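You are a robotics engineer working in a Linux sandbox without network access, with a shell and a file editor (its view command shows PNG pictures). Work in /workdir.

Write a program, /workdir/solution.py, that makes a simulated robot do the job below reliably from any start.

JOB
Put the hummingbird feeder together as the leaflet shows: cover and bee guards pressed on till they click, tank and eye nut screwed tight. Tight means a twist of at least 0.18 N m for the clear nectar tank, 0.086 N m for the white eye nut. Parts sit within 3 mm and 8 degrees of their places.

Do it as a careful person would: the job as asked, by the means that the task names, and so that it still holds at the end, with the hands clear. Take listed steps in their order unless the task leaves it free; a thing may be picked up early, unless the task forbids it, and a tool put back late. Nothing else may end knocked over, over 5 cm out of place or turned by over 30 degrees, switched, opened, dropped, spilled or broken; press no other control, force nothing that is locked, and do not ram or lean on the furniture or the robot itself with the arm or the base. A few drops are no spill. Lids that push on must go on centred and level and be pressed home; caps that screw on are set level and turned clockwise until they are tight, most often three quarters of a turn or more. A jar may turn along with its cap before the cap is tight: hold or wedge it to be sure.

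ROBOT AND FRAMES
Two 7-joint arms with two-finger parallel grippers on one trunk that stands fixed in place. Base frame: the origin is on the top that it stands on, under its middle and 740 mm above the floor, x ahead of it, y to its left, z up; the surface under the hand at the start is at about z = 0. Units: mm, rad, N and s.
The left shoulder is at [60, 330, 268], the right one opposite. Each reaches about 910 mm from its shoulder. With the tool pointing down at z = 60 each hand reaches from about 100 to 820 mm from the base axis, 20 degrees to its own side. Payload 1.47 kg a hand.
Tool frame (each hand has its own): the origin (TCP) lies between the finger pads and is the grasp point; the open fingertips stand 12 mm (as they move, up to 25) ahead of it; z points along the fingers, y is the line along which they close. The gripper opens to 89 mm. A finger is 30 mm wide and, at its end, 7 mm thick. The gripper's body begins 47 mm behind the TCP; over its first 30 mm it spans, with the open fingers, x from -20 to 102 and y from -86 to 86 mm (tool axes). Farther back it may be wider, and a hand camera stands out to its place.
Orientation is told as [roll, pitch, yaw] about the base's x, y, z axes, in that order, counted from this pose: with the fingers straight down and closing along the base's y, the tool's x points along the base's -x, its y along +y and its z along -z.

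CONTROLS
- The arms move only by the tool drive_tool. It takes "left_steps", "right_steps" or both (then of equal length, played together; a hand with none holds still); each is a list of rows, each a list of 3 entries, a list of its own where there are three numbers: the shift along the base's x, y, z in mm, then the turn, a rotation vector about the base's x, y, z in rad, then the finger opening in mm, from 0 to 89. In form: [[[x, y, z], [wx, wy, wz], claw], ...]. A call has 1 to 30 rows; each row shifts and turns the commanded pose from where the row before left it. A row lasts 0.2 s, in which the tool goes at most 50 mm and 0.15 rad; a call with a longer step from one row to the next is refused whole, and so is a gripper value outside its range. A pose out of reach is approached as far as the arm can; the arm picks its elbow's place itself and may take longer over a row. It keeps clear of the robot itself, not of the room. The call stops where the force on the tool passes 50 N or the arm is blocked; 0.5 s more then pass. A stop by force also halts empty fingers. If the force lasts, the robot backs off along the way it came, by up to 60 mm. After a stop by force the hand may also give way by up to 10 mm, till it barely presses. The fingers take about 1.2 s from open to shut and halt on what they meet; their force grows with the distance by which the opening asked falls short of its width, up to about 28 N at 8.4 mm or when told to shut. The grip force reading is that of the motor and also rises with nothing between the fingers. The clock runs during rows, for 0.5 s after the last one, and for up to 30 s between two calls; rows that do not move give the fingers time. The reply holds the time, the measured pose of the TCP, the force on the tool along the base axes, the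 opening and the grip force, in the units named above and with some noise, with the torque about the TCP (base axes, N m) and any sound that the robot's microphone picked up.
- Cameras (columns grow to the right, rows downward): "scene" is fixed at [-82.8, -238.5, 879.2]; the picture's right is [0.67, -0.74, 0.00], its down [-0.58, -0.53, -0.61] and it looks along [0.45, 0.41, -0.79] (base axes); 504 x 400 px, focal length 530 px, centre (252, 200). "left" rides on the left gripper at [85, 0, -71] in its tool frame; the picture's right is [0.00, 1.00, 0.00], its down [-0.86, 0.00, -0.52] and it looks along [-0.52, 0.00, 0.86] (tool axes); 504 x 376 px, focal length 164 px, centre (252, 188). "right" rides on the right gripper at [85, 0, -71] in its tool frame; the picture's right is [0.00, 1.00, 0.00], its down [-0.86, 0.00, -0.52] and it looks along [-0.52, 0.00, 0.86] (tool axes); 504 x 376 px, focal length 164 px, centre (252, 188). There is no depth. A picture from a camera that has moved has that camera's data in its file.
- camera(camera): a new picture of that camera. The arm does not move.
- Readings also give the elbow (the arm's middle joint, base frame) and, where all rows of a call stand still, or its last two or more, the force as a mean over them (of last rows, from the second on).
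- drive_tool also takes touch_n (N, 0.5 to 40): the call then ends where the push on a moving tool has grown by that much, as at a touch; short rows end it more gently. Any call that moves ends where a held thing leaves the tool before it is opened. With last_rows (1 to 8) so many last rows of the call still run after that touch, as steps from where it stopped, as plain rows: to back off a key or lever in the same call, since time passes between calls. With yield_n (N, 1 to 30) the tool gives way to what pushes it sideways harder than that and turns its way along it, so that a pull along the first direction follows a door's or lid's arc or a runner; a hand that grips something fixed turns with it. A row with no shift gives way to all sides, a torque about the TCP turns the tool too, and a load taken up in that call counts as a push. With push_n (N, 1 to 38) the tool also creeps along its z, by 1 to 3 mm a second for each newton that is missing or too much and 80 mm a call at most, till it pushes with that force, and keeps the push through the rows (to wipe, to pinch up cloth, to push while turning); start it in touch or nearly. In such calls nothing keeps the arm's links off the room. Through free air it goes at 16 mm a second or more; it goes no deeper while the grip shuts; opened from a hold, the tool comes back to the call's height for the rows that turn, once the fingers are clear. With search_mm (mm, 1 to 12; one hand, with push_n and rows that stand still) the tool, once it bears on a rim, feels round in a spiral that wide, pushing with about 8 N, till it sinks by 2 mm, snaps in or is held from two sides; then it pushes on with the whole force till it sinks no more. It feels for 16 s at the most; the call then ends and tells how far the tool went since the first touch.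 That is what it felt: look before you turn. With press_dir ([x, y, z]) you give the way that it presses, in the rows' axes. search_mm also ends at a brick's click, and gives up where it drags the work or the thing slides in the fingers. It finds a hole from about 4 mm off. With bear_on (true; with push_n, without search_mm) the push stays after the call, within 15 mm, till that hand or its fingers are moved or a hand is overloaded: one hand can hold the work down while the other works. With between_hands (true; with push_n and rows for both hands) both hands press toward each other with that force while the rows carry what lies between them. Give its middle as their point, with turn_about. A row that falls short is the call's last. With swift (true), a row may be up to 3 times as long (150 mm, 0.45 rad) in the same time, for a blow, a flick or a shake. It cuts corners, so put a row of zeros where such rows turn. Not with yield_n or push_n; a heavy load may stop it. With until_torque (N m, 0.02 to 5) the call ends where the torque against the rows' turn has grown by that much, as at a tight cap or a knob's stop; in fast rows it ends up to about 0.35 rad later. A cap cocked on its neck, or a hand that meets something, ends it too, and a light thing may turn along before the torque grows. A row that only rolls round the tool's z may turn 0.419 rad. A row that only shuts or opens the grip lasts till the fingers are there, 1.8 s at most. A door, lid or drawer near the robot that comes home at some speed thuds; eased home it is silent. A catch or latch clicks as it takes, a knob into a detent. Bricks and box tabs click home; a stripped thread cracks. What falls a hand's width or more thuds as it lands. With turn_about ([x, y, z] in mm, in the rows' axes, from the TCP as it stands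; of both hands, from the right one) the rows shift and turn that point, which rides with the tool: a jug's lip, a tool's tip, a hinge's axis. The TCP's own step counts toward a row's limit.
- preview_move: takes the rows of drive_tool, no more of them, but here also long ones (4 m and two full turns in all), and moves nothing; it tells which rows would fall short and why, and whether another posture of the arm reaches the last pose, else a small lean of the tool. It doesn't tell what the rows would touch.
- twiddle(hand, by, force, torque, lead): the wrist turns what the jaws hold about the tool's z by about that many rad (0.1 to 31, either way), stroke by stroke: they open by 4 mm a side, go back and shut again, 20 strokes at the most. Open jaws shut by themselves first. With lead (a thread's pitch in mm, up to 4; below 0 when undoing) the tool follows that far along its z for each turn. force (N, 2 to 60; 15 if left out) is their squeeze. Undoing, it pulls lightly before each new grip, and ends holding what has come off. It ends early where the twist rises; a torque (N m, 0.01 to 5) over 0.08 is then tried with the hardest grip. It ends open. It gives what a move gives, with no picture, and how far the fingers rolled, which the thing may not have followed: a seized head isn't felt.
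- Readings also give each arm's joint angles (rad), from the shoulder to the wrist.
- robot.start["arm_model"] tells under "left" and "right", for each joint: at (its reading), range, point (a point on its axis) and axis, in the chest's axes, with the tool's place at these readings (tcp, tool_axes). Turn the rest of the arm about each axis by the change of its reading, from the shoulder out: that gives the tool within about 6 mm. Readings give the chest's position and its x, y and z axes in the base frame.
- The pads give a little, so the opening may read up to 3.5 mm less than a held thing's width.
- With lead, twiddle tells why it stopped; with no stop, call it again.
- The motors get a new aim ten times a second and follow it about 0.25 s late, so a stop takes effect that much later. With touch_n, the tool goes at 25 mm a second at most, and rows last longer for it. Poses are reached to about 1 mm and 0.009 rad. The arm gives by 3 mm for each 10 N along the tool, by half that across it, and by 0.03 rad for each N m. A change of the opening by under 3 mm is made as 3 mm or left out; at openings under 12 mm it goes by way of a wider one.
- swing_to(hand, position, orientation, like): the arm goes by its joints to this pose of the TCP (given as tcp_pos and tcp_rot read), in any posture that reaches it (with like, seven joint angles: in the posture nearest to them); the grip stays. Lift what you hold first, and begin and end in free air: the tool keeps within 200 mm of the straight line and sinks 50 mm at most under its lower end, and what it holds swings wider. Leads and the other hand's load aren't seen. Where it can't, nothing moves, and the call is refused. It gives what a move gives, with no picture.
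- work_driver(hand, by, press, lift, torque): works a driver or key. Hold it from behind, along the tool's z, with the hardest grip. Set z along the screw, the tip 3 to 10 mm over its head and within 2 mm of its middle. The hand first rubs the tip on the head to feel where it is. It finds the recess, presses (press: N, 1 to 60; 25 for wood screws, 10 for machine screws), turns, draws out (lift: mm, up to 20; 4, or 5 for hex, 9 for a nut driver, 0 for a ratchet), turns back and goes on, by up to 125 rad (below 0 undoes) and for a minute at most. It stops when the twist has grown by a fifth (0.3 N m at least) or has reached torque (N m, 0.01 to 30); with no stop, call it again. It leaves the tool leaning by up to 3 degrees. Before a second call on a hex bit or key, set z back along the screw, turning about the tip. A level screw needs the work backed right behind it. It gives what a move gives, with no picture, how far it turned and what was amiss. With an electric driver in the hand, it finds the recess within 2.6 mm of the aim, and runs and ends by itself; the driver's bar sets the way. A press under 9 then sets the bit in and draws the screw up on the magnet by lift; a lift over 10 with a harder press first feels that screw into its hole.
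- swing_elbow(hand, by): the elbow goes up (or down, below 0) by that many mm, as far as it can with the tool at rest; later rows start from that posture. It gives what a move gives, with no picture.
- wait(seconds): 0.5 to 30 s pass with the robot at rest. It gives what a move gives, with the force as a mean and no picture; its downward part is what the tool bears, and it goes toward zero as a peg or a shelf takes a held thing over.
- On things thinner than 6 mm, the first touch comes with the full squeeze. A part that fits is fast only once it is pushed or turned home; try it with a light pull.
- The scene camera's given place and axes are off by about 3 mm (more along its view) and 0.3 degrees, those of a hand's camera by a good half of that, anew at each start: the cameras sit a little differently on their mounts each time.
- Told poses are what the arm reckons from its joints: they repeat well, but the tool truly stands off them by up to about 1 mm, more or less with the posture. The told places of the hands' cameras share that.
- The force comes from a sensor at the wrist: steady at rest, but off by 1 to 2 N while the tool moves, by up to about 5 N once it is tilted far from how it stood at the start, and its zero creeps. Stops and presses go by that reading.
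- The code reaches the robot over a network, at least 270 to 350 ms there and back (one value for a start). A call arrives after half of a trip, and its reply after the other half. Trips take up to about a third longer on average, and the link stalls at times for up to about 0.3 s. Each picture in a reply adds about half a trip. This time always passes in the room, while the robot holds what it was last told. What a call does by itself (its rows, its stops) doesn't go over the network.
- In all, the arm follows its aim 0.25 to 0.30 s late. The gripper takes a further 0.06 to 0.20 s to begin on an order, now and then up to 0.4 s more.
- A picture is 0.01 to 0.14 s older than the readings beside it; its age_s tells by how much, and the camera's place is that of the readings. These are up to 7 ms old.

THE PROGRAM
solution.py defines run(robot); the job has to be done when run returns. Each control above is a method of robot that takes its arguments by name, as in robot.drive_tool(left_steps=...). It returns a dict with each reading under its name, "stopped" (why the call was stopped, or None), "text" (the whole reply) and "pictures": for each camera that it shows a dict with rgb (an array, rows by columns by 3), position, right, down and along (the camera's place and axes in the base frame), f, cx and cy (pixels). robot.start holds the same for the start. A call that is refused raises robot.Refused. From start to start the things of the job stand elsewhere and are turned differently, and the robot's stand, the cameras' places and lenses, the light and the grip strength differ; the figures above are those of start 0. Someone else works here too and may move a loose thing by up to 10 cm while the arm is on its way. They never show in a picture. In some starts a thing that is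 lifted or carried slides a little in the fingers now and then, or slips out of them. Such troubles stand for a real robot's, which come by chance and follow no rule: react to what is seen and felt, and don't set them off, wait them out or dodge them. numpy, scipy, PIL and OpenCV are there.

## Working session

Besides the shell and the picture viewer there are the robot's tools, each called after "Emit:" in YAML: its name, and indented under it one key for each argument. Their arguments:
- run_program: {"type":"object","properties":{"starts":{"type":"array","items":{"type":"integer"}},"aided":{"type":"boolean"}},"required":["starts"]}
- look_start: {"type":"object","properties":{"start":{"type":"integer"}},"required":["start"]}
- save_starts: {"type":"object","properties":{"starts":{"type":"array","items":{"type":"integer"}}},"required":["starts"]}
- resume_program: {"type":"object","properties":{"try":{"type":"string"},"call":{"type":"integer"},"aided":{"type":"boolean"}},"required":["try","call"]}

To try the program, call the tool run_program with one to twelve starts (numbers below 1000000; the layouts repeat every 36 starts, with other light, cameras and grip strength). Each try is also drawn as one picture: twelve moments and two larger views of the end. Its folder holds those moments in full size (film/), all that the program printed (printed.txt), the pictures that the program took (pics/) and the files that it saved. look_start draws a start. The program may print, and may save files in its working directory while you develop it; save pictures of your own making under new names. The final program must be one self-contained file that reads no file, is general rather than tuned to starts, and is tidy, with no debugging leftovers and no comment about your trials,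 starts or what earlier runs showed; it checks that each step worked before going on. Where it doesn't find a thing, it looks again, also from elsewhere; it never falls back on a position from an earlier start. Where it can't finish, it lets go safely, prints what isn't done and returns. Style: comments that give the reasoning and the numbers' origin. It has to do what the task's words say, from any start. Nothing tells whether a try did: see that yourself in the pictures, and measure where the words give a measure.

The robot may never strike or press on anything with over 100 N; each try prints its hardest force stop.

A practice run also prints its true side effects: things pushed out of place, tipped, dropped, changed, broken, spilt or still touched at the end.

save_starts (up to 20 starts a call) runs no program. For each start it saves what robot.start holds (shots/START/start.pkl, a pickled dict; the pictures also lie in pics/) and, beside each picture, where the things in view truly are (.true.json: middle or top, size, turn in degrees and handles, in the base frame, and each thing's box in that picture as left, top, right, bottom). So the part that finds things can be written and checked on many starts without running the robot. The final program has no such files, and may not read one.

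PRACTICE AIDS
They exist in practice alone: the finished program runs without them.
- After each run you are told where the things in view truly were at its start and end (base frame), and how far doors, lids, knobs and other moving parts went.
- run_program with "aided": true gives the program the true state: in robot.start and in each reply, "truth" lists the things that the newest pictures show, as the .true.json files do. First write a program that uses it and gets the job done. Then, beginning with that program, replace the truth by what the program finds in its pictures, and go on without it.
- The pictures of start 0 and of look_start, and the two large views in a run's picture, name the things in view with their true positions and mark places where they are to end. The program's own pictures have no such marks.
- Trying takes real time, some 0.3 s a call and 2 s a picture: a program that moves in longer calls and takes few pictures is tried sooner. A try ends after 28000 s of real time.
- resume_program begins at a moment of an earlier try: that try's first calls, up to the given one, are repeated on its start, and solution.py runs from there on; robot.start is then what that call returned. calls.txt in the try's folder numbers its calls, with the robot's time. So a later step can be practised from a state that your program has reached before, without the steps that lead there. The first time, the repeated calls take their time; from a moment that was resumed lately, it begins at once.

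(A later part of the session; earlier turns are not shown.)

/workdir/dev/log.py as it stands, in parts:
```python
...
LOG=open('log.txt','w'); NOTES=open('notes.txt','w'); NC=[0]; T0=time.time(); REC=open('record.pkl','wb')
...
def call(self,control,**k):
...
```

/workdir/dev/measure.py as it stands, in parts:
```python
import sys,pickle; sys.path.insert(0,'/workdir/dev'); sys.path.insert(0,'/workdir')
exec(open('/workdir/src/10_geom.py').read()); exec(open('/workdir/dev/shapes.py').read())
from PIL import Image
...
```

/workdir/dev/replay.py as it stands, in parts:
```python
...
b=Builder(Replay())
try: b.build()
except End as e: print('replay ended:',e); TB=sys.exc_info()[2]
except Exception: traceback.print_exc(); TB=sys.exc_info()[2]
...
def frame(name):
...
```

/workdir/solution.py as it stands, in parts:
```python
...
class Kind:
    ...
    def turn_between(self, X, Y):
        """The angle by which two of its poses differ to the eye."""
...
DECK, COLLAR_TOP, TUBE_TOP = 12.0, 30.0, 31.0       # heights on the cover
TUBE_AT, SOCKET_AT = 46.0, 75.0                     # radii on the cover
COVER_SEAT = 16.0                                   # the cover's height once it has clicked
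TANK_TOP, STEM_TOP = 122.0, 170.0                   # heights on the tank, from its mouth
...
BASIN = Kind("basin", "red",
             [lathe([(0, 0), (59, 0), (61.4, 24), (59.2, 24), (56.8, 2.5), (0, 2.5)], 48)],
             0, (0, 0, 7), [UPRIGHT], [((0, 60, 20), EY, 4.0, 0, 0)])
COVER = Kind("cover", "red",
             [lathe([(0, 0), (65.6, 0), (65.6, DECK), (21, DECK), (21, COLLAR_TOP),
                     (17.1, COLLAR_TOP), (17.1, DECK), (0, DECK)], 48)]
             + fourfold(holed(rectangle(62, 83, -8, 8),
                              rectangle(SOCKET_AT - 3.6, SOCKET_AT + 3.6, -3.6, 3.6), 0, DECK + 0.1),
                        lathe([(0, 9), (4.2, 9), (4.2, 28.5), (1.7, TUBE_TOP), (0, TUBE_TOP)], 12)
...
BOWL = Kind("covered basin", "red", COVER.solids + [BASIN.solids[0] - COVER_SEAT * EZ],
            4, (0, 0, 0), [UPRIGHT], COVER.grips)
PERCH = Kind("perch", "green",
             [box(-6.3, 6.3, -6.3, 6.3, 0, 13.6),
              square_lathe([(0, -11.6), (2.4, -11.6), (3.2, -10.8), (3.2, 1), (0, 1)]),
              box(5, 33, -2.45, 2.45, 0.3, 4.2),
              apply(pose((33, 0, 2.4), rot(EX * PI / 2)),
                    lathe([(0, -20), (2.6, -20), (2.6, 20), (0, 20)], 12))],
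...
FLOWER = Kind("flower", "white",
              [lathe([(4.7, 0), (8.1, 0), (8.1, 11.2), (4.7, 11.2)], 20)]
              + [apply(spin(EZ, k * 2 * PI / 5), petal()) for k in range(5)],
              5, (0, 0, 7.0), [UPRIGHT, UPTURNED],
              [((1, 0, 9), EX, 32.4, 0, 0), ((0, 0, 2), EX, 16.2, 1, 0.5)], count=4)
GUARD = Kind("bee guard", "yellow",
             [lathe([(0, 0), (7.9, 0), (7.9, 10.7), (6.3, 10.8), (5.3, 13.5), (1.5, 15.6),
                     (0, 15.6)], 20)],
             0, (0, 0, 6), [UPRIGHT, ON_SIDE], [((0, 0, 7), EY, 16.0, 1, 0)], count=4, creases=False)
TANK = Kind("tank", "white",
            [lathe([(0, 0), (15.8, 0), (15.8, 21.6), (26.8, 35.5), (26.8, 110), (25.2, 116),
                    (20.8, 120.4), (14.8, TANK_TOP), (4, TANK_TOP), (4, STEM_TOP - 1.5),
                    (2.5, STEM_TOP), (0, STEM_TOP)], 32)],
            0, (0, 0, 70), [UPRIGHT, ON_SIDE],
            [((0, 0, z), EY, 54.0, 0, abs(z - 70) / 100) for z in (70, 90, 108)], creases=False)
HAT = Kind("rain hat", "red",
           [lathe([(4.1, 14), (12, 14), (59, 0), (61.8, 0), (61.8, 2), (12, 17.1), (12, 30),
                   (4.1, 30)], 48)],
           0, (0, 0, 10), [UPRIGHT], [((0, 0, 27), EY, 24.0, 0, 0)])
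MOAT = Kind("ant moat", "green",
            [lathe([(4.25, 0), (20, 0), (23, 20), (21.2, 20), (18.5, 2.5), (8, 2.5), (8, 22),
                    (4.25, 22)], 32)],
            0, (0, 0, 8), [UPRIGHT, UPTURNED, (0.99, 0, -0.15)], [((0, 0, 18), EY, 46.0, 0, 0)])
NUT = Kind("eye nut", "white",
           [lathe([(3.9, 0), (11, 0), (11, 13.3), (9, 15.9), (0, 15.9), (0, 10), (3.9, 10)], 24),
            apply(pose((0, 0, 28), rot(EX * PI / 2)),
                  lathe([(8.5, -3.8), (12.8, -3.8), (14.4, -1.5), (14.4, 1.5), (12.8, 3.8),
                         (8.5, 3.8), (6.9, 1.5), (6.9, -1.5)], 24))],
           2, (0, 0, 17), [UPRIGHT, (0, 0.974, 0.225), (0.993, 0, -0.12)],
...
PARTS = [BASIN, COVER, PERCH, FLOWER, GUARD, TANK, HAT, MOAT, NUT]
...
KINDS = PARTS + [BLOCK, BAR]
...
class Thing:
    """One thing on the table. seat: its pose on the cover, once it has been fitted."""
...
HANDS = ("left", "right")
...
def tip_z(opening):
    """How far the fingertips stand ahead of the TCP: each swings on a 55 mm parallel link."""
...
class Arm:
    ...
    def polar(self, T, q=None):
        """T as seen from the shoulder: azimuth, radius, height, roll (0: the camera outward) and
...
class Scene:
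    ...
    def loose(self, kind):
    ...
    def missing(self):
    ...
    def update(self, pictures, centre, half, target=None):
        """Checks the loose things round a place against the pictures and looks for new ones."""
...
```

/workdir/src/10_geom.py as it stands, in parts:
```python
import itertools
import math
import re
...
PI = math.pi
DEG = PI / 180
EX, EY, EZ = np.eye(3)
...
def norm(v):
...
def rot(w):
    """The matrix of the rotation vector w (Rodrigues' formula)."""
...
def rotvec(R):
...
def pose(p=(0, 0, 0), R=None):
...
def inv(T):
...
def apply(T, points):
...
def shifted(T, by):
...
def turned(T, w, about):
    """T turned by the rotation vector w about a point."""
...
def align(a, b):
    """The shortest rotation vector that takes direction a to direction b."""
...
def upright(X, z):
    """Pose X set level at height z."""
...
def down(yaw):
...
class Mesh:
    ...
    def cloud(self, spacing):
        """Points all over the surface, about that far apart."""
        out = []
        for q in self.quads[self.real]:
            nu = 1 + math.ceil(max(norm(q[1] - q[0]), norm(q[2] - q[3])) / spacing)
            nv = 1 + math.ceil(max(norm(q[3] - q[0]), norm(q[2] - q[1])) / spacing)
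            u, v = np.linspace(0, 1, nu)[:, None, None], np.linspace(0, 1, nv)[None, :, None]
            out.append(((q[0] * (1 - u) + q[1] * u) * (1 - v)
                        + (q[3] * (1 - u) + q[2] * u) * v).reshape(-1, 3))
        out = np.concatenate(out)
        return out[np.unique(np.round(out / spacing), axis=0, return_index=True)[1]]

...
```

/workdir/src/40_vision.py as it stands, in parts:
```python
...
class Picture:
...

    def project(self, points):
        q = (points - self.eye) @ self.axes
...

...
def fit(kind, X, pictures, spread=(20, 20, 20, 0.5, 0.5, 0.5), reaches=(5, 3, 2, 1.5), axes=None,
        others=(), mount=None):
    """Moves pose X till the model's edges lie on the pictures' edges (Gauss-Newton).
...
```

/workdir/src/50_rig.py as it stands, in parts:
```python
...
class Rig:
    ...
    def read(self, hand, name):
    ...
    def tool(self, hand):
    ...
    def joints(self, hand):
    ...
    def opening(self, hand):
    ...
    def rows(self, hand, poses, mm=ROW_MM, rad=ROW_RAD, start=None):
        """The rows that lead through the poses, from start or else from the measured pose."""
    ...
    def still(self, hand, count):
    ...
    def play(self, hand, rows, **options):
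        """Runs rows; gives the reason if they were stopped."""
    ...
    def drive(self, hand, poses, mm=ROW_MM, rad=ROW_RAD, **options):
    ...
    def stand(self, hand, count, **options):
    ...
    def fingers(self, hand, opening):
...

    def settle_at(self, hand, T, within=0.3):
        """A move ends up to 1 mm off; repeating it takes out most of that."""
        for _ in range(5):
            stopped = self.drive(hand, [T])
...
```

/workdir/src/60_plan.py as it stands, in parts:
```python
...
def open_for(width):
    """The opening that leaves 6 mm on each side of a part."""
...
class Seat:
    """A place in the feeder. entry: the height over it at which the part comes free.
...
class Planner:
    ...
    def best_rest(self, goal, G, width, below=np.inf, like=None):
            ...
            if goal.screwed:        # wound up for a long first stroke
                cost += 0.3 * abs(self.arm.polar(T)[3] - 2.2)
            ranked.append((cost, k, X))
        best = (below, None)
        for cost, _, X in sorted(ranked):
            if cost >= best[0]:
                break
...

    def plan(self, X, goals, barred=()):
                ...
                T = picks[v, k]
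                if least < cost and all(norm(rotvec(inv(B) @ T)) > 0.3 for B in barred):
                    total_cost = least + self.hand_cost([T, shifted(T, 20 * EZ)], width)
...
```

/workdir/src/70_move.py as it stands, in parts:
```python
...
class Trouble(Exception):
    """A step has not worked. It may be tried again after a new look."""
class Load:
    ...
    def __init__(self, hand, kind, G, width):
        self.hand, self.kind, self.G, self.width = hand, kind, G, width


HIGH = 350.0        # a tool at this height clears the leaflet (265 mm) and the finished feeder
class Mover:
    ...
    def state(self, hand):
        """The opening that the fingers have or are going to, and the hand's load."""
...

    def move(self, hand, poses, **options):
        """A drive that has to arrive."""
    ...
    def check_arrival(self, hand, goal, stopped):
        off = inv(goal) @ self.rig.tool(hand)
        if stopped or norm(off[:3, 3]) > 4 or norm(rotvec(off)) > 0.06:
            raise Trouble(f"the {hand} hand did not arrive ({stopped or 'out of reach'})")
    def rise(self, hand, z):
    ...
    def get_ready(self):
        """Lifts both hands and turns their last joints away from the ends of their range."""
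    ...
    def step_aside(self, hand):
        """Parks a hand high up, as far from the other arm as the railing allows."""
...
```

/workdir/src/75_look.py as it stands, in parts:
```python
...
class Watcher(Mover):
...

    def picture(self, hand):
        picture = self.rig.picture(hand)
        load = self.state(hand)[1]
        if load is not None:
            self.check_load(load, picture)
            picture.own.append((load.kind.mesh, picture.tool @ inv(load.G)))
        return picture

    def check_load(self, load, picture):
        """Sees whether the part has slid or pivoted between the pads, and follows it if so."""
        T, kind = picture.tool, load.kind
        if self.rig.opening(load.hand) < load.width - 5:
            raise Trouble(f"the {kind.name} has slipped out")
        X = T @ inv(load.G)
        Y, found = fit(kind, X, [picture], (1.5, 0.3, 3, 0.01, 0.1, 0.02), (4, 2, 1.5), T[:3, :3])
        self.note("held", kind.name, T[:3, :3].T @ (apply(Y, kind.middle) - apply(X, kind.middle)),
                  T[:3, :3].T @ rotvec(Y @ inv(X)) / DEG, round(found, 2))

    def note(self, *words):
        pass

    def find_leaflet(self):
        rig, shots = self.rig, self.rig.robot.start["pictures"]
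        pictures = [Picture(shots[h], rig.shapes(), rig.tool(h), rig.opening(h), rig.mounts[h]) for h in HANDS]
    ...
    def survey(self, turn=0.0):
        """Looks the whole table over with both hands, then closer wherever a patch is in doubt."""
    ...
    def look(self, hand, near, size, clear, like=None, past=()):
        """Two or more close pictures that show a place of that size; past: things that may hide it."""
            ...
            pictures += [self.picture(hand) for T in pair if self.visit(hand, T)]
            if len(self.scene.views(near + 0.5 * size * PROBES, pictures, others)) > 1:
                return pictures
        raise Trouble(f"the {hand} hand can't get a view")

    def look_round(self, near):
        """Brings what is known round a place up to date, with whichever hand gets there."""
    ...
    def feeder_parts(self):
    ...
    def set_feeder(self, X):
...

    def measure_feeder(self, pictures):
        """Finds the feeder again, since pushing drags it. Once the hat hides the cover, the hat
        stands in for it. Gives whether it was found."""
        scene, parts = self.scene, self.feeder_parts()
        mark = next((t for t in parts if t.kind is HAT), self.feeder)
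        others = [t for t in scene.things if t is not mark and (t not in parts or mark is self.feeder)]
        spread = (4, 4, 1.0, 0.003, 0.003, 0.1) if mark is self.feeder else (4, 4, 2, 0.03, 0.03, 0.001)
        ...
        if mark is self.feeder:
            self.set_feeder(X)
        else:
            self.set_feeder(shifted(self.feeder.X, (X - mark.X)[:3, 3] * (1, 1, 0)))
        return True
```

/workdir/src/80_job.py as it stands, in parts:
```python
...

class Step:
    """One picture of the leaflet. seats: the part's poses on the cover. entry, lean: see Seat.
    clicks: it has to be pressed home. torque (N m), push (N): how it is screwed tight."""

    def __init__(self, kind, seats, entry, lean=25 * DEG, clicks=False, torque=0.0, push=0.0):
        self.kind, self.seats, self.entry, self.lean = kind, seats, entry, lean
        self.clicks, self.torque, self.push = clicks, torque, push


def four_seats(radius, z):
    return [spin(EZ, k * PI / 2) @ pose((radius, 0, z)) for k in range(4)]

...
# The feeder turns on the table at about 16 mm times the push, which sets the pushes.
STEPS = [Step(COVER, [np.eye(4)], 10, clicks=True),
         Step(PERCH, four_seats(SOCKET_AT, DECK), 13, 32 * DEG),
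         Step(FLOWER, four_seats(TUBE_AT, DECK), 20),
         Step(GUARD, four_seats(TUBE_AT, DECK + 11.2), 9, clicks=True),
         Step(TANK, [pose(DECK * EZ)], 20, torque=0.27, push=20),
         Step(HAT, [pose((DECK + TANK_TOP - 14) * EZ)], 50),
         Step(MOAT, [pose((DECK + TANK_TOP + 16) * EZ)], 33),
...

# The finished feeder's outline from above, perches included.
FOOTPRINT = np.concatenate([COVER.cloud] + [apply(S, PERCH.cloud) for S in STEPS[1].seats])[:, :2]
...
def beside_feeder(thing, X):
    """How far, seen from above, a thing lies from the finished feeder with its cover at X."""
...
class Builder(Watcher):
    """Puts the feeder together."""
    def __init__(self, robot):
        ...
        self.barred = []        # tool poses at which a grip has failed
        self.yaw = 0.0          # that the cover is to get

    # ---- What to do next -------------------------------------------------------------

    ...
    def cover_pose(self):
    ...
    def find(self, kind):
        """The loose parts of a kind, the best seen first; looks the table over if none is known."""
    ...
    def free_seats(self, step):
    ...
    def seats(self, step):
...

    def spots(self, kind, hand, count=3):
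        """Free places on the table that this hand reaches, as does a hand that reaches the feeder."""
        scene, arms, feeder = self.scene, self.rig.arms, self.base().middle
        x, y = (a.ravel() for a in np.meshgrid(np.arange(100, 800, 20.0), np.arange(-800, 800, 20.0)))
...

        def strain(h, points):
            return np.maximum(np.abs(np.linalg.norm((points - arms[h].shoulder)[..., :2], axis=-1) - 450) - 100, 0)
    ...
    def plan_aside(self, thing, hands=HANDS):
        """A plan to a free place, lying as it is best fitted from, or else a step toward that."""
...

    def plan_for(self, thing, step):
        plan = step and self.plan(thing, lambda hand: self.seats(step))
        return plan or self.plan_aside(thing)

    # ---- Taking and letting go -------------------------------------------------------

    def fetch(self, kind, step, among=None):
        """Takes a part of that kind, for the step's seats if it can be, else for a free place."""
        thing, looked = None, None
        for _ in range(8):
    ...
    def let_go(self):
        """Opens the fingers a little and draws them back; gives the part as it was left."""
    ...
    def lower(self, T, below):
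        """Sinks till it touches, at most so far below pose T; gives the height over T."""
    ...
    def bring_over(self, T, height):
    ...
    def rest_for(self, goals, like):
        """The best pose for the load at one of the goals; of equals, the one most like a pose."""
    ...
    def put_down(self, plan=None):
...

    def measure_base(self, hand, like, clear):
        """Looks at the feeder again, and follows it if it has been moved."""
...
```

```bash
cd /workdir && python3 - <<'E'
def sub(p,old,new,cnt=1):
    s=open(p).read(); assert old in s,(p,old); open(p,'w').write(s.replace(old,new,cnt))
def between(p,a,b,new):
    s=open(p).read(); i=s.index(a); j=s.index(b,i) if b else len(s); open(p,'w').write(s[:i]+new+s[j:])

sub('src/10_geom.py','import itertools\n','import copy\nimport itertools\n')
# --- rig
between('src/50_rig.py','    def settle_at',None,'''    def settle_at(self, hand, T, within=0.45):
        """A move ends up to 1 mm off, by chance; it is repeated till it ends nearer."""
        for _ in range(4):
            at = self.tool(hand)
            off = (at - T)[:3, 3]
            if norm(off[:2]) < within and abs(off[2]) < 1.2 and norm(rotvec(inv(T) @ at)) < 0.015:
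                return
            self.drive(hand, [T])

    def twist(self, hand):
        """The torque about the vertical on the resting tool; one reading is good to 0.01 N m."""
        return float(np.mean([self.call("wait", seconds=0.5)[hand + "_ft_torque"][2] for _ in range(2)]))
''')
# --- planner
sub('src/60_plan.py','''                cost += 0.3 * abs(self.arm.polar(T)[3] - 2.2)
''','''                cost += 0.3 * abs(self.arm.polar(T)[3] - 2.2)
            elif isinstance(goal, Spot) and self.kind.fold == 1:
                # Left crosswise, it can be taken again with the hand either way round.
                cost += 0.3 * abs(math.cos(self.arm.polar(T)[3]))
''')
sub('src/60_plan.py','''all(norm(rotvec(inv(B) @ T)) > 0.3 for B in barred)''','''all(norm(rotvec(inv(B) @ T)) > 0.3 or norm((B - T)[:3, 3]) > 20 for B in barred)''')
# --- vision
sub('src/40_vision.py','''    def project(self, points):''','''    def in_hand(self):
        """The same picture with the tool's frame for the base frame."""
        twin, back = copy.copy(self), inv(self.tool)
        twin.eye, twin.axes = apply(back, self.eye), back[:3, :3] @ self.axes
        twin.own = [(self.own[0][0], np.eye(4))]
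        return twin

    def project(self, points):''')
# --- looking
between('src/75_look.py','    def picture(self, hand):','    def note(','''    def picture(self, hand):
        picture = self.rig.picture(hand)
        load = self.state(hand)[1]
        if load is not None:
            picture.own.append((load.kind.mesh, picture.tool @ inv(load.G)))
        return picture

    def follow_load(self, pictures):
        """Sees whether the part has slid or pivoted between the pads, and follows it if so."""
        load, kind = self.load, self.load.kind
        views, X = [p.in_hand() for p in pictures[-2:]], inv(load.G)
        stays = fit(kind, X, views, (0.3, 0.3, 0.5, 0.01, 0.01, 0.01), (1.5,))[1]
        Y, found = fit(kind, X, views, (2, 0.3, 5, 0.01, 0.15, 0.02), (8, 5, 3, 2, 1.5))
        moved = np.linalg.norm(apply(Y, kind.hull) - apply(X, kind.hull), axis=1).max()
        self.note("held", kind.name, apply(Y, kind.middle) - apply(X, kind.middle),
                  rotvec(Y @ inv(X)) / DEG, "moved", moved, "found", stays, found)
        if moved > 3 and found > max(0.5, stays + 0.2):
            self.note("SLIP")
            load.G, load.slid = inv(Y), True
            for picture in pictures:
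                picture.own[1] = (kind.mesh, picture.tool @ Y)

''')
sub('src/75_look.py','''pictures, others)) > 1:
                return pictures''','''pictures, others)) > 1:
                if self.state(hand)[1] is not None:
                    self.follow_load(pictures)
                return pictures''')
sub('src/75_look.py','''    def measure_feeder(self, pictures):''','''    def landmark(self):
        """The part by which the feeder is found: the cover, till the hat hides it."""
        return next((t for t in self.feeder_parts() if t.kind is HAT), self.feeder)

    def measure_feeder(self, pictures):''')
sub('src/75_look.py','''        """Finds the feeder again, since pushing drags it. Once the hat hides the cover, the hat
        stands in for it. Gives whether it was found."""
        scene, parts = self.scene, self.feeder_parts()
        mark = next((t for t in parts if t.kind is HAT), self.feeder)
''','''        """Finds the feeder again, since pushing drags it. Gives whether it was found."""
        scene, parts, mark = self.scene, self.feeder_parts(), self.landmark()
''')
sub('src/75_look.py','''            self.set_feeder(X)
        else:
            self.set_feeder(shifted(self.feeder.X, (X - mark.X)[:3, 3] * (1, 1, 0)))
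''','''            self.set_feeder(upright(X, COVER_SEAT))
        else:       # what matters then is the stem, which the hat's hub is round
            hub = (0, 0, 30)
            self.set_feeder(shifted(self.feeder.X, (apply(X, hub) - apply(mark.X, hub)) * (1, 1, 0)))
        for t in parts:
            if t.kind is TANK and mark is self.feeder:
                Y, found = fit(TANK, t.X, pictures, (1, 1, 1, 0.02, 0.02, 0.001), (3, 2, 1.5), others=[u for u in parts if u is not t])
                self.note("stem", apply(Y, (0, 0, 170)) - apply(t.X, (0, 0, 170)), found)
''')
# --- moving
sub('src/70_move.py','''        self.hand, self.kind, self.G, self.width = hand, kind, G, width
''','''        self.hand, self.kind, self.G, self.width = hand, kind, G, width
        self.slid = False
''')
sub('src/70_move.py','''        off = inv(goal) @ self.rig.tool(hand)
''','''        if self.state(hand)[1] is not None and not self.holds():
            raise Trouble(f"the {self.load.kind.name} has slipped out")
        off = inv(goal) @ self.rig.tool(hand)
''')
sub('src/70_move.py','''    def move(self, hand''','''    def holds(self):
        """The pads give, so the opening may read 3.5 mm less than the part is wide."""
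        return self.rig.opening(self.load.hand) > max(self.load.width - 5, 1.2)

    def move(self, hand''')

J='src/80_job.py'
sub(J,'''[pose((DECK + TANK_TOP - 14) * EZ)], 50)''','''[pose((DECK + TANK_TOP - 14) * EZ)], 61)''')
sub(J,'''        self.yaw = 0.0          # that the cover is to get
''','''        self.yaw = 0.0          # that the cover is to get
        self.tries = 0          # since the last part was fitted
''')
sub(J,'''    def spots(self''','''    def strain(self, hand, points):
        """By how much places lie outside the ring in which an arm works most freely."""
        radius = np.linalg.norm((points - self.rig.arms[hand].shoulder)[..., :2], axis=-1)
        return np.maximum(np.abs(radius - 450) - 100, 0)

    def fitters(self):
        """The hand that reaches the feeder best, and the other if it does nearly as well."""
        strains = {hand: self.strain(hand, self.base().middle) for hand in HANDS}
        hands = sorted(HANDS, key=strains.get)
        return hands[:1 + int(strains[hands[1]] < strains[hands[0]] + 50)]

    def spots(self''')
between(J,'''        def strain(h, points):''','''        out = []
        for k in np.argsort(cost)''','''        strain = self.strain(hand, places) + self.strain(self.fitters()[0], places)
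        cost = np.maximum(size + 90 - free, 0) + 0.5 * strain + 0.05 * np.linalg.norm(places - feeder, axis=1)
''')
sub(J,'scene, arms, feeder = self.scene, self.rig.arms, self.base().middle','scene, feeder = self.scene, self.base().middle')
between(J,'    def plan_for','    # ---- Taking','''    def plan_for(self, thing, step):
        """Straight to a seat, unless that is awkward and setting the part down first is not."""
        direct = step and self.plan(thing, lambda hand: self.seats(step), self.fitters())
        if direct and direct.cost < 3 + self.tries:
            return direct
        aside = self.plan_aside(thing)
        return aside if not direct or (aside and aside.cost + 1 < direct.cost) else direct

''')
between(J,'    def measure_base',None,'''    def measure_base(self, hand, like, height):
        """Looks at the feeder from that TCP height, and follows it if it has been moved."""
        for _ in range(3):
            base = self.base()
            mark = self.landmark() or base
            near = mark.middle
            pictures = self.look(hand, near, mark.kind.radius, height - near[2], like, self.feeder_parts() + [base])
            if self.feeder is None:
                self.scene.update(pictures, near, 200, base)
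                found = bool(self.scene.loose(BASIN))
            else:
                found = self.measure_feeder(pictures)
            if found and norm((self.base().middle - near)[:2]) < 25:
                return pictures
        raise Trouble("the feeder is not to be found")

    def fit_on(self, step, plan):
        """Takes the load to its seat and makes it fast; where it won't go in, puts it down."""
        rig, load, hand, rest = self.rig, self.load, plan.hand, plan.rest
        for _ in range(3):
            before, T = self.cover_pose(), rest @ load.G
            self.measure_base(hand, T, T[2, 3] + step.entry + 35)
            rest, seat = self.rest_for(self.seats(step), self.cover_pose() @ inv(before) @ rest)
            if rest is None or (load.slid and step.torque):
                break
            T = rest @ load.G
            self.bring_over(T, step.entry + 6)
            rig.sounds.clear()
            if self.slide_in(step, T) and (not step.torque or self.screw(step)):
                if step.clicks:
                    self.press(hand, 30 if step.kind is GUARD else 48)
                thing = self.let_go()
                if step.kind is GUARD and not self.clicked():
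                    self.press_on_top(hand, thing)
                if step.clicks and not self.clicked():
                    raise Trouble(f"the {step.kind.name} did not click")
                self.check_seat(hand, step, thing, inv(self.cover_pose()) @ rest)
                return
            self.move(hand, [shifted(rig.tool(hand), (T[2, 3] + step.entry + 10 - rig.tool(hand)[2, 3]) * EZ)], mm=5)
            if load.slid:
                break
        self.put_down()

    def slide_in(self, step, T):
        """Lowers the load into its seat, feeling for the hole if it bears on the rim."""
        rig, hand = self.rig, self.load.hand
        height = self.lower(T, 6)
        self.note("touch", step.kind.name, height, (rig.tool(hand) - T)[:2, 3])
        if height > step.proud and not self.clicked():
            rig.stand(hand, 3, push_n=9, search_mm=3, press_dir=[0, 0, -1])
            height = rig.tool(hand)[2, 3] - T[2, 3]
            if height > step.proud and not self.clicked():
                rig.drive(hand, [shifted(rig.tool(hand), 2 * EZ)])
                height = self.lower(T, 6)
            self.note("after search", height, (rig.tool(hand) - T)[:2, 3])
        return height <= step.proud or (step.clicks and self.clicked())

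    def clicked(self):
        return any("snap" in sound or "click" in sound for sound in self.rig.sounds)

    def press(self, hand, most):
        """Pushes harder and harder till the click is heard, then eases off. Past the 38 N that
        push_n goes to, each mm that the arm is told to sink adds 3.3 N."""
        rig = self.rig
        for push in (15, 22, 30, 38, 41.3, 44.6, 47.9):
            if self.clicked() or push > most:
                break
            if push <= 38:
                rig.stand(hand, 5, push_n=push, press_dir=[0, 0, -1])
            else:
                rig.play(hand, rig.rows(hand, [shifted(rig.tool(hand), -EZ)]) + rig.still(hand, 3))
            self.note("press", push, rig.tool(hand)[2, 3], rig.read(hand, "contact_force"), rig.sounds)
        self.ease_off(hand)

    def ease_off(self, hand):
        """Takes the push off, so that the arm doesn't spring down when the fingers open."""
        push = self.rig.read(hand, "contact_force")[2]
        if push > 4:
            self.rig.drive(hand, [shifted(self.rig.tool(hand), 0.3 * (push - 2) * EZ)])

    def press_on_top(self, hand, guard):
        """The pads can't push as hard as the shut fingertips can."""
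        rig, at = self.rig, self.rig.tool(hand)
        top = apply(guard.X, (0, 0, 15.6))
        T = turned(at, align(at[:3, 2], -EZ), at[:3, 3])
        T[:3, 3] = top + (tip_z(0) + 12) * EZ
        self.rise(hand, T[2, 3])
        rig.fingers(hand, 0)
        rig.drive(hand, [T])
        rig.settle_at(hand, T)
        rig.drive(hand, [shifted(T, -20 * EZ)], mm=1.5, touch_n=3)
        self.press(hand, 48)
        self.move(hand, [shifted(T, 10 * EZ)], mm=10)

    def screw(self, step):
        """Turns the load clockwise till it is tight. If it jams at once it is cocked: it is turned
        back, and False is given."""
        rig, hand = self.rig, self.load.hand

        def roll():
            return rig.arms[hand].polar(rig.tool(hand), rig.joints(hand))[3]

        def turn(angle, row, **options):
            count = math.ceil(abs(angle) / row)
            before = roll()
            stopped = rig.play(hand, [[[0, 0, 0], [0, 0, -angle / count], 0]] * count, **options)
            self.note("turn", before - roll(), rig.tool(hand)[2, 3], rig.read(hand, "contact_force"), stopped and stopped[-60:])
            return before - roll()

        zero, twist, total, push = rig.twist(hand), 0.0, 0.0, step.push
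        for _ in range(40):
            if roll() < -2.1:
                zero = self.regrip()
            if twist < 0.4 * step.torque:
                # With so light a push the feeder turns along before the thread can come to harm.
                total += turn(roll() + 2.6, 0.1, push_n=8, until_torque=0.4 * step.torque)
            elif total < 2.0:
                turn(-total - 0.3, 0.1)
                return False
            else:
                total += turn(0.06, 0.02, push_n=push)
                push = min(push + 2, 36)
            twist = rig.twist(hand) - zero
            self.note("twist", twist, total)
            if not self.holds() or total > 40:
                break
            if twist > step.torque and total >= 2.0:
                self.ease_off(hand)
                return True
        self.ease_off(hand)
        self.let_go()
        raise Trouble(f"the {step.kind.name} did not get tight")

    def regrip(self):
        """Lets go, winds the wrist back and grips again; gives the torque sensor's zero."""
        rig, load, hand = self.rig, self.load, self.load.hand
        self.ease_off(hand)
        at, angle = rig.tool(hand), PI if load.kind.fold else 1.45 * PI
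        # The fingers have to clear the nut's eye, and the palm the tank's stem.
        rig.fingers(hand, open_for(max(load.width, 32)))
        again = turned(at, angle * EZ, at[:3, 3])
        rig.drive(hand, [shifted(turned(at, a * EZ, at[:3, 3]), 8 * EZ) for a in (0, angle / 2, angle)], rad=0.4)
        rig.drive(hand, [shifted(again, EZ)])
        rig.settle_at(hand, shifted(again, EZ))
        zero = rig.twist(hand)
        rig.fingers(hand, 0)
        return zero

    def check_seat(self, hand, step, thing, place):
        """Looks whether the part sits where it should; if not, it counts as loose again."""
        scene, kind = self.scene, step.kind
        if kind is COVER:
            scene.things.remove(self.base())
            thing.kind, thing.X, self.feeder = BOWL, upright(thing.X, COVER_SEAT), thing
        else:
            thing.seat, thing.X = place, self.feeder.X @ place
        top = max(apply(t.X, t.kind.hull)[:, 2].max() for t in self.feeder_parts())
        pictures = self.measure_base(hand, self.rig.tool(hand), top + 55)
        if kind is not COVER:
            others = [t for t in scene.things if t is not thing]
            X, found = fit(kind, thing.X, pictures, (2, 2, 4, 0.1, 0.1, 0.2), (4, 2, 1.5), others=others)
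            self.note("seated", kind.name, (X - thing.X)[:3, 3], kind.turn_between(X, thing.X) / DEG, found)
        self.tries, self.barred = 0, []

    def make_room(self):
        """Turns the cover so that the feeder keeps clear of all else, and moves the parts that
        would still end up under it."""
        for _ in range(6):
            base = self.base()
            things = [t for t in self.scene.things if t is not base and t.kind is not COVER]

            def gaps(yaw):
                X = pose(base.X[:3, 3], rot(EZ * yaw))
                return np.array([beside_feeder(t, X) for t in things])

            weights = np.array([1 if t.kind in PARTS else 3 for t in things])
            self.yaw = min(np.arange(0, 90, 5) * DEG, key=lambda yaw: weights @ np.maximum(25 - gaps(yaw), 0) ** 2)
            close = [t for t, gap in zip(things, gaps(self.yaw)) if gap < 10 and t.kind in PARTS]
            if not close:
                return
            plan = self.fetch(close[0].kind, None, close[:1])
            if plan:
                self.put_down(plan)

    def advance(self, step):
        """One try at bringing one part of the step nearer to its seat."""
        self.find(TANK) if TANK in self.scene.missing() else None
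        if step.kind is COVER:
            self.make_room()
        plan = self.fetch(step.kind, step)
        if isinstance(plan.goal, Seat):
            self.fit_on(step, plan)
        else:
            self.put_down(plan)

    def recover(self):
        """After trouble: frees the hands, and looks for a part that has fallen."""
        rig, load = self.rig, self.load
        if load is not None and not self.holds():
            self.load = None
            near = rig.tool(load.hand)[:3, 3]
            self.rise(load.hand, near[2] + 40)
            self.look_round(near)
        elif load is not None:
            self.rise(load.hand, rig.tool(load.hand)[2, 3] + 25)
            self.put_down()

    def next_step(self):
        return next((step for step in STEPS if self.free_seats(step)), None)

    def prepare(self):
        self.find_leaflet()
        self.get_ready()
        self.survey()

    def build(self):
        while self.next_step() and self.tries < 8:
            self.tries += 1
            try:
                self.recover()
                self.advance(self.next_step())
            except Trouble as trouble:
                print(f"Trouble: {trouble}.")
        for hand in HANDS:
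            self.step_aside(hand)
''')
between(J,'class Step:','def four_seats','''class Step:
    """One picture of the leaflet. seats: the part's poses on the cover. entry, lean: see Seat.
    proud: a part that first bears higher than this over its seat has missed the hole.
    clicks: it has to be pressed home. torque (N m), push (N): how it is screwed tight."""

    def __init__(self, kind, seats, entry, proud=3.5, lean=25 * DEG, clicks=False, torque=0.0, push=0.0):
        self.kind, self.seats, self.entry, self.proud, self.lean = kind, seats, entry, proud, lean
        self.clicks, self.torque, self.push = clicks, torque, push


''')
between(J,'STEPS = [','# The finished','''STEPS = [Step(COVER, [np.eye(4)], 10, 6, clicks=True),
         Step(PERCH, four_seats(SOCKET_AT, DECK), 13, lean=32 * DEG),
         Step(FLOWER, four_seats(TUBE_AT, DECK), 20),
         Step(GUARD, four_seats(TUBE_AT, DECK + 11.2), 9, 8, clicks=True),
         Step(TANK, [pose(DECK * EZ)], 20, 12.5, torque=0.27, push=20),
         Step(HAT, [pose((DECK + TANK_TOP - 14) * EZ)], 61),
         Step(MOAT, [pose((DECK + TANK_TOP + 16) * EZ)], 33),
         Step(NUT, [pose((DECK + TANK_TOP + 38) * EZ)], 12, 9, torque=0.14, push=12)]

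''')
E
cat >> dev/log.py <<'E'
class Pk(pickle.Pickler):
    def persistent_id(s,o): return o.name if isinstance(o,Kind) else None
class Up(pickle.Unpickler):
    def persistent_load(s,n): return next(k for k in KINDS+[BOWL] if k.name==n)
def save_state(b):
    def T(t): return None if t is None else dict(t.__dict__)
    d={k:v for k,v in b.__dict__.items() if k not in('rig','scene','feeder','load')}
    Pk(open(f'state_{NC[0]}.pkl','wb')).dump((d,{k:v for k,v in b.scene.__dict__.items() if k not in('things','log')},[T(t) for t in b.scene.things],
        None if b.feeder is None else b.scene.things.index(b.feeder),b.rig.mounts,b.rig.asked,b.rig.reply|{'pictures':{}}))
def load_state(b,path):
    d,sc,things,fi,mounts,asked,reply=Up(open(path,'rb')).load()
    b.__dict__.update(d); b.scene.__dict__.update(sc); b.scene.things=[]
    for t in things: x=Thing(t['kind'],t['X']); x.__dict__.update(t); b.scene.things.append(x)
    b.feeder=None if fi is None else b.scene.things[fi]; b.rig.mounts,b.rig.asked=mounts,asked; b.rig.reply.update(reply)
_adv=Builder.advance
def adv(self,step):
    save_state(self); note(self,'=====',step.kind.name,'try',self.tries); return _adv(self,step)
Builder.advance=adv
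E
cat > dev/r1.py <<'E'
def run(robot):
    if RESUME:
        import types
        start=pickle.load(open(RESUME.rsplit('/',1)[0]+'/record.pkl','rb'))
        robot.start.update({k:v for k,v in start.items() if k not in robot.start})
    b=Builder(robot)
    try:
        if RESUME: load_state(b,RESUME); b.tries-=1
        else: b.prepare()
        b.build()
        note(b,'END',b.next_step() and b.next_step().kind.name)
    except Exception: traceback.print_exc(file=LOG); LOG.flush(); print(traceback.format_exc()[-600:])
E
cat > mk.sh <<'E'
#!/bin/sh
# ./mk.sh [runs/NNN_startS/state_CALL.pkl]
cd /workdir && (cat src/*.py dev/log.py; if [ -n "$1" ]; then echo "RESUME='/workdir/$1'"; else echo "RESUME=None"; fi; cat dev/r1.py) > solution.py && python3 -m py_compile solution.py
E
python3 - <<'E'
s=open('/workdir/dev/replay.py').read()
s=s.replace("try: b.build()\n","""try:
    if os.environ.get('ST'): load_state(b,'/workdir/'+os.environ['ST']); b.tries-=1
    else: b.prepare()
    b.build()
""")
open('/workdir/dev/replay.py','w').write(s)
E
./mk.sh && python3 -m pyflakes solution.py 2>/dev/null | head
```

```text
(no output)
```

Emit:
run_program:
  starts: [0]

```text
start 0: the program ran to its end; ended at 341 s after 237 calls; force stops 0; side effects: none; picture: runs/021_start0/film.png
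truly, at the start (base frame, mm): feeder basin middle [456.0, 264.0, 12.0], turned -98.0 degrees; green perch middle [55.0, 174.0, 8.0], turned -32.0 degrees; white feeder flower middle [473.0, 60.0, 6.0], turned 11.0 degrees; green perch middle [206.0, 243.0, 8.0], turned 144.0 degrees; white feeder flower middle [557.0, -33.0, 6.0], turned 31.0 degrees; green perch middle [362.0, 53.0, 8.0], turned -136.0 degrees; white feeder flower middle [427.0, -98.0, 6.0], turned 12.0 degrees; green perch middle [352.0, 195.0, 8.0], turned 27.0 degrees; white feeder flower middle [362.0, -103.0, 6.0], turned -8.0 degrees; red rain hat middle [375.0, 494.0, 15.0], turned -174.0 degrees; green ant moat middle [497.0, 514.0, 11.0], turned 164.0 degrees; feeder cover middle [178.0, 534.0, 16.0], turned 60.0 degrees; yellow bee guard middle [503.0, -26.0, 8.0], turned -118.0 degrees; yellow bee guard middle [423.0, -26.0, 8.0], turned 19.0 degrees; yellow bee guard middle [319.0, -52.0, 8.0], turned 162.0 degrees; yellow bee guard middle [457.0, -160.0, 8.0], turned 108.0 degrees
truly, at the end (base frame, mm): feeder basin middle [457.0, 263.0, 12.0], turned -98.0 degrees; green perch middle [101.0, -180.0, 8.0], turned -180.0 degrees; white feeder flower middle [473.0, 60.0, 6.0], turned 11.0 degrees; white feeder flower middle [557.0, -33.0, 6.0], turned 31.0 degrees; green perch middle [426.0, 178.0, 29.0], turned -110.0 degrees; white feeder flower middle [427.0, -98.0, 6.0], turned 12.0 degrees; green perch middle [488.0, 347.0, 29.0], turned 70.0 degrees; white feeder flower middle [362.0, -103.0, 6.0], turned -8.0 degrees; red rain hat middle [375.0, 494.0, 15.0], turned -174.0 degrees; feeder cover middle [457.0, 263.0, 32.0], turned -20.0 degrees; yellow bee guard middle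 [503.0, -26.0, 8.0], turned -118.0 degrees; yellow bee guard middle [423.0, -26.0, 8.0], turned 19.0 degrees; yellow bee guard middle [319.0, -52.0, 8.0], turned 162.0 degrees; yellow bee guard middle [457.0, -160.0, 8.0], turned 108.0 degrees; clear nectar tank middle [362.0, 643.0, 90.0], turned -97.0 degrees; perch rack middle [250.0, -25.0, 10.0], turned -90.0 degrees
Trouble: the left hand can't get a view.
Trouble: the left hand can't get a view.
Trouble: the left hand can't get a view.
Trouble: the left hand can't get a view.
Trouble: the left hand can't get a view.
Trouble: the left hand can't get a view.
```

```bash
cd /workdir && sed -n '8,200p' runs/021_start0/notes.txt | cut -c1-170
```

```text
#79 97s held cover [ 0.71  0.13 -0.17] [-0.18  0.12 -0.35] moved 1.34 found 0.70 0.76
#81 105s touch cover 1.87 [ 0.29 -0.29]
#82 107s press 15 55.50 [-3.4  0.9 14.1] []
#83 109s press 22 55.10 [-3.9  1.1 19.6] []
#84 112s press 30 53.60 [-7.5  0.7 28.6] ['snap']
#91 119s feeder covered basin [457.8 262.4  16.3] yaw -110.0 tilt 0.2 0.98
#91 119s ===== perch try 1
#91 120s plan perch [338.6 191.3  14.4] yaw 28.0 tilt 20.8 left Seat cost 1.01 w 13.0 lean 21>0 to [483. 333.  28.]
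#96 125s inspect perch True [339.4 189.   13.3] yaw 27.4 tilt 20.5 (0.73, 0.95, 2) 19
#96 126s plan perch [339.4 189.   13.3] yaw 27.4 tilt 20.5 left Seat cost 1.01 w 13.0 lean 20>0 to [483. 333.  28.]
#106 137s held perch [-1.69 -0.16  3.85] [ 0.06 -1.81 -0.19] moved 4.82 found 0.73 0.77
#106 137s feeder covered basin [457.5 262.6  16.2] yaw -110.0 tilt 0.1 0.95
#110 143s touch perch 1.67 [-0.19 -0.29]
#117 148s feeder covered basin [457.  262.6  16.5] yaw -110.4 tilt 0.1 0.92
#117 148s seated perch [-0.14  0.45 -3.92] 5.78 0.99
#117 148s ===== perch try 1
#117 148s plan perch [371.8  62.9  12.6] yaw -135.0 tilt 20.0 left Seat cost 1.02 w 13.0 lean 20>0 to [431. 192.  28.]
#123 156s inspect perch True [371.7  62.4  11.7] yaw -135.5 tilt 19.4 (0.74, 0.94, 2) 19
#123 156s plan perch [371.7  62.4  11.7] yaw -135.5 tilt 19.4 left Seat cost 1.01 w 13.0 lean 19>0 to [431. 192.  28.]
#137 170s held perch [-0.31  0.12 -0.23] [-0.16 -4.23  0.21] moved 1.96 found 0.75 0.77
#137 170s feeder covered basin [457.3 262.3  16.2] yaw -110.4 tilt 0.1 0.97
#140 175s touch perch -0.26 [-0.05 -0.19]
#147 181s feeder covered basin [457.  262.3  16.2] yaw -110.0 tilt 0.1 0.90
#147 181s seated perch [-0.53 -1.48 -7.68] 4.63 0.99
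#147 181s ===== perch try 1
#147 182s plan perch [217.  235.5  12.5] yaw 145.2 tilt 21.2 left Spot cost 0.54 w 13.0 lean 24>24 to [212. 653.  12.]
#156 193s inspect perch True [217.4 235.2  11.9] yaw 143.7 tilt 20.0 (0.81, 0.94, 2) 19
#156 194s plan perch [217.4 235.2  11.9] yaw 143.7 tilt 20.0 left Spot cost 0.56 w 13.0 lean 25>24 to [212. 653.  12.]
#171 213s held perch [-0.68 -0.11  1.54] [-0.1   2.44 -0.36] moved 2.30 found 0.63 0.62
#179 222s ===== perch try 2
#179 222s plan perch [ 41.8 181.4  12. ] yaw -30.9 tilt 19.8 left Seat cost 2.62 w 13.0 lean 27>8 to [387. 288.  28.]
#185 230s inspect perch True [ 43.1 181.7  12. ] yaw -31.9 tilt 20.0 (0.74, 0.97, 2) 19
#185 230s plan perch [ 43.1 181.7  12. ] yaw -31.9 tilt 20.0 left Seat cost 2.61 w 13.0 lean 27>8 to [387. 288.  28.]
#198 246s held perch [-0.16  0.28  0.04] [-0.06 -0.27 -0.02] moved 0.39 found 0.70 0.66
#198 246s feeder covered basin [457.  262.4  16.1] yaw -110.0 tilt 0.1 0.93
#232 278s held perch [-0.4  -0.32  0.08] [-0.41 -0.02 -0.29] moved 0.67 found 0.69 0.77
#237 286s ===== perch try 3
#237 286s plan perch [212.7 653.8  12.4] yaw 149.8 tilt 20.7 left Seat cost 1.15 w 13.0 lean 21>0 to [387. 288.  28.]
#237 287s TROUBLE the left hand can't get a view
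#237 287s ===== perch try 4
#237 287s plan perch [212.7 653.8  12.4] yaw 149.8 tilt 20.7 left Seat cost 1.15 w 13.0 lean 21>0 to [387. 288.  28.]
#237 287s TROUBLE the left hand can't get a view
#237 287s ===== perch try 5
#237 288s plan perch [212.7 653.8  12.4] yaw 149.8 tilt 20.7 left Seat cost 1.15 w 13.0 lean 21>0 to [387. 288.  28.]
#237 288s TROUBLE the left hand can't get a view
#237 288s ===== perch try 6
#237 288s plan perch [212.7 653.8  12.4] yaw 149.8 tilt 20.7 left Seat cost 1.15 w 13.0 lean 21>0 to [387. 288.  28.]
#237 289s TROUBLE the left hand can't get a view
#237 289s ===== perch try 7
#237 289s plan perch [212.7 653.8  12.4] yaw 149.8 tilt 20.7 left Seat cost 1.15 w 13.0 lean 21>0 to [387. 288.  28.]
#237 290s TROUBLE the left hand can't get a view
#237 290s ===== perch try 8
#237 290s plan perch [212.7 653.8  12.4] yaw 149.8 tilt 20.7 left Seat cost 1.15 w 13.0 lean 21>0 to [387. 288.  28.]
#237 291s TROUBLE the left hand can't get a view
#237 291s END perch
```

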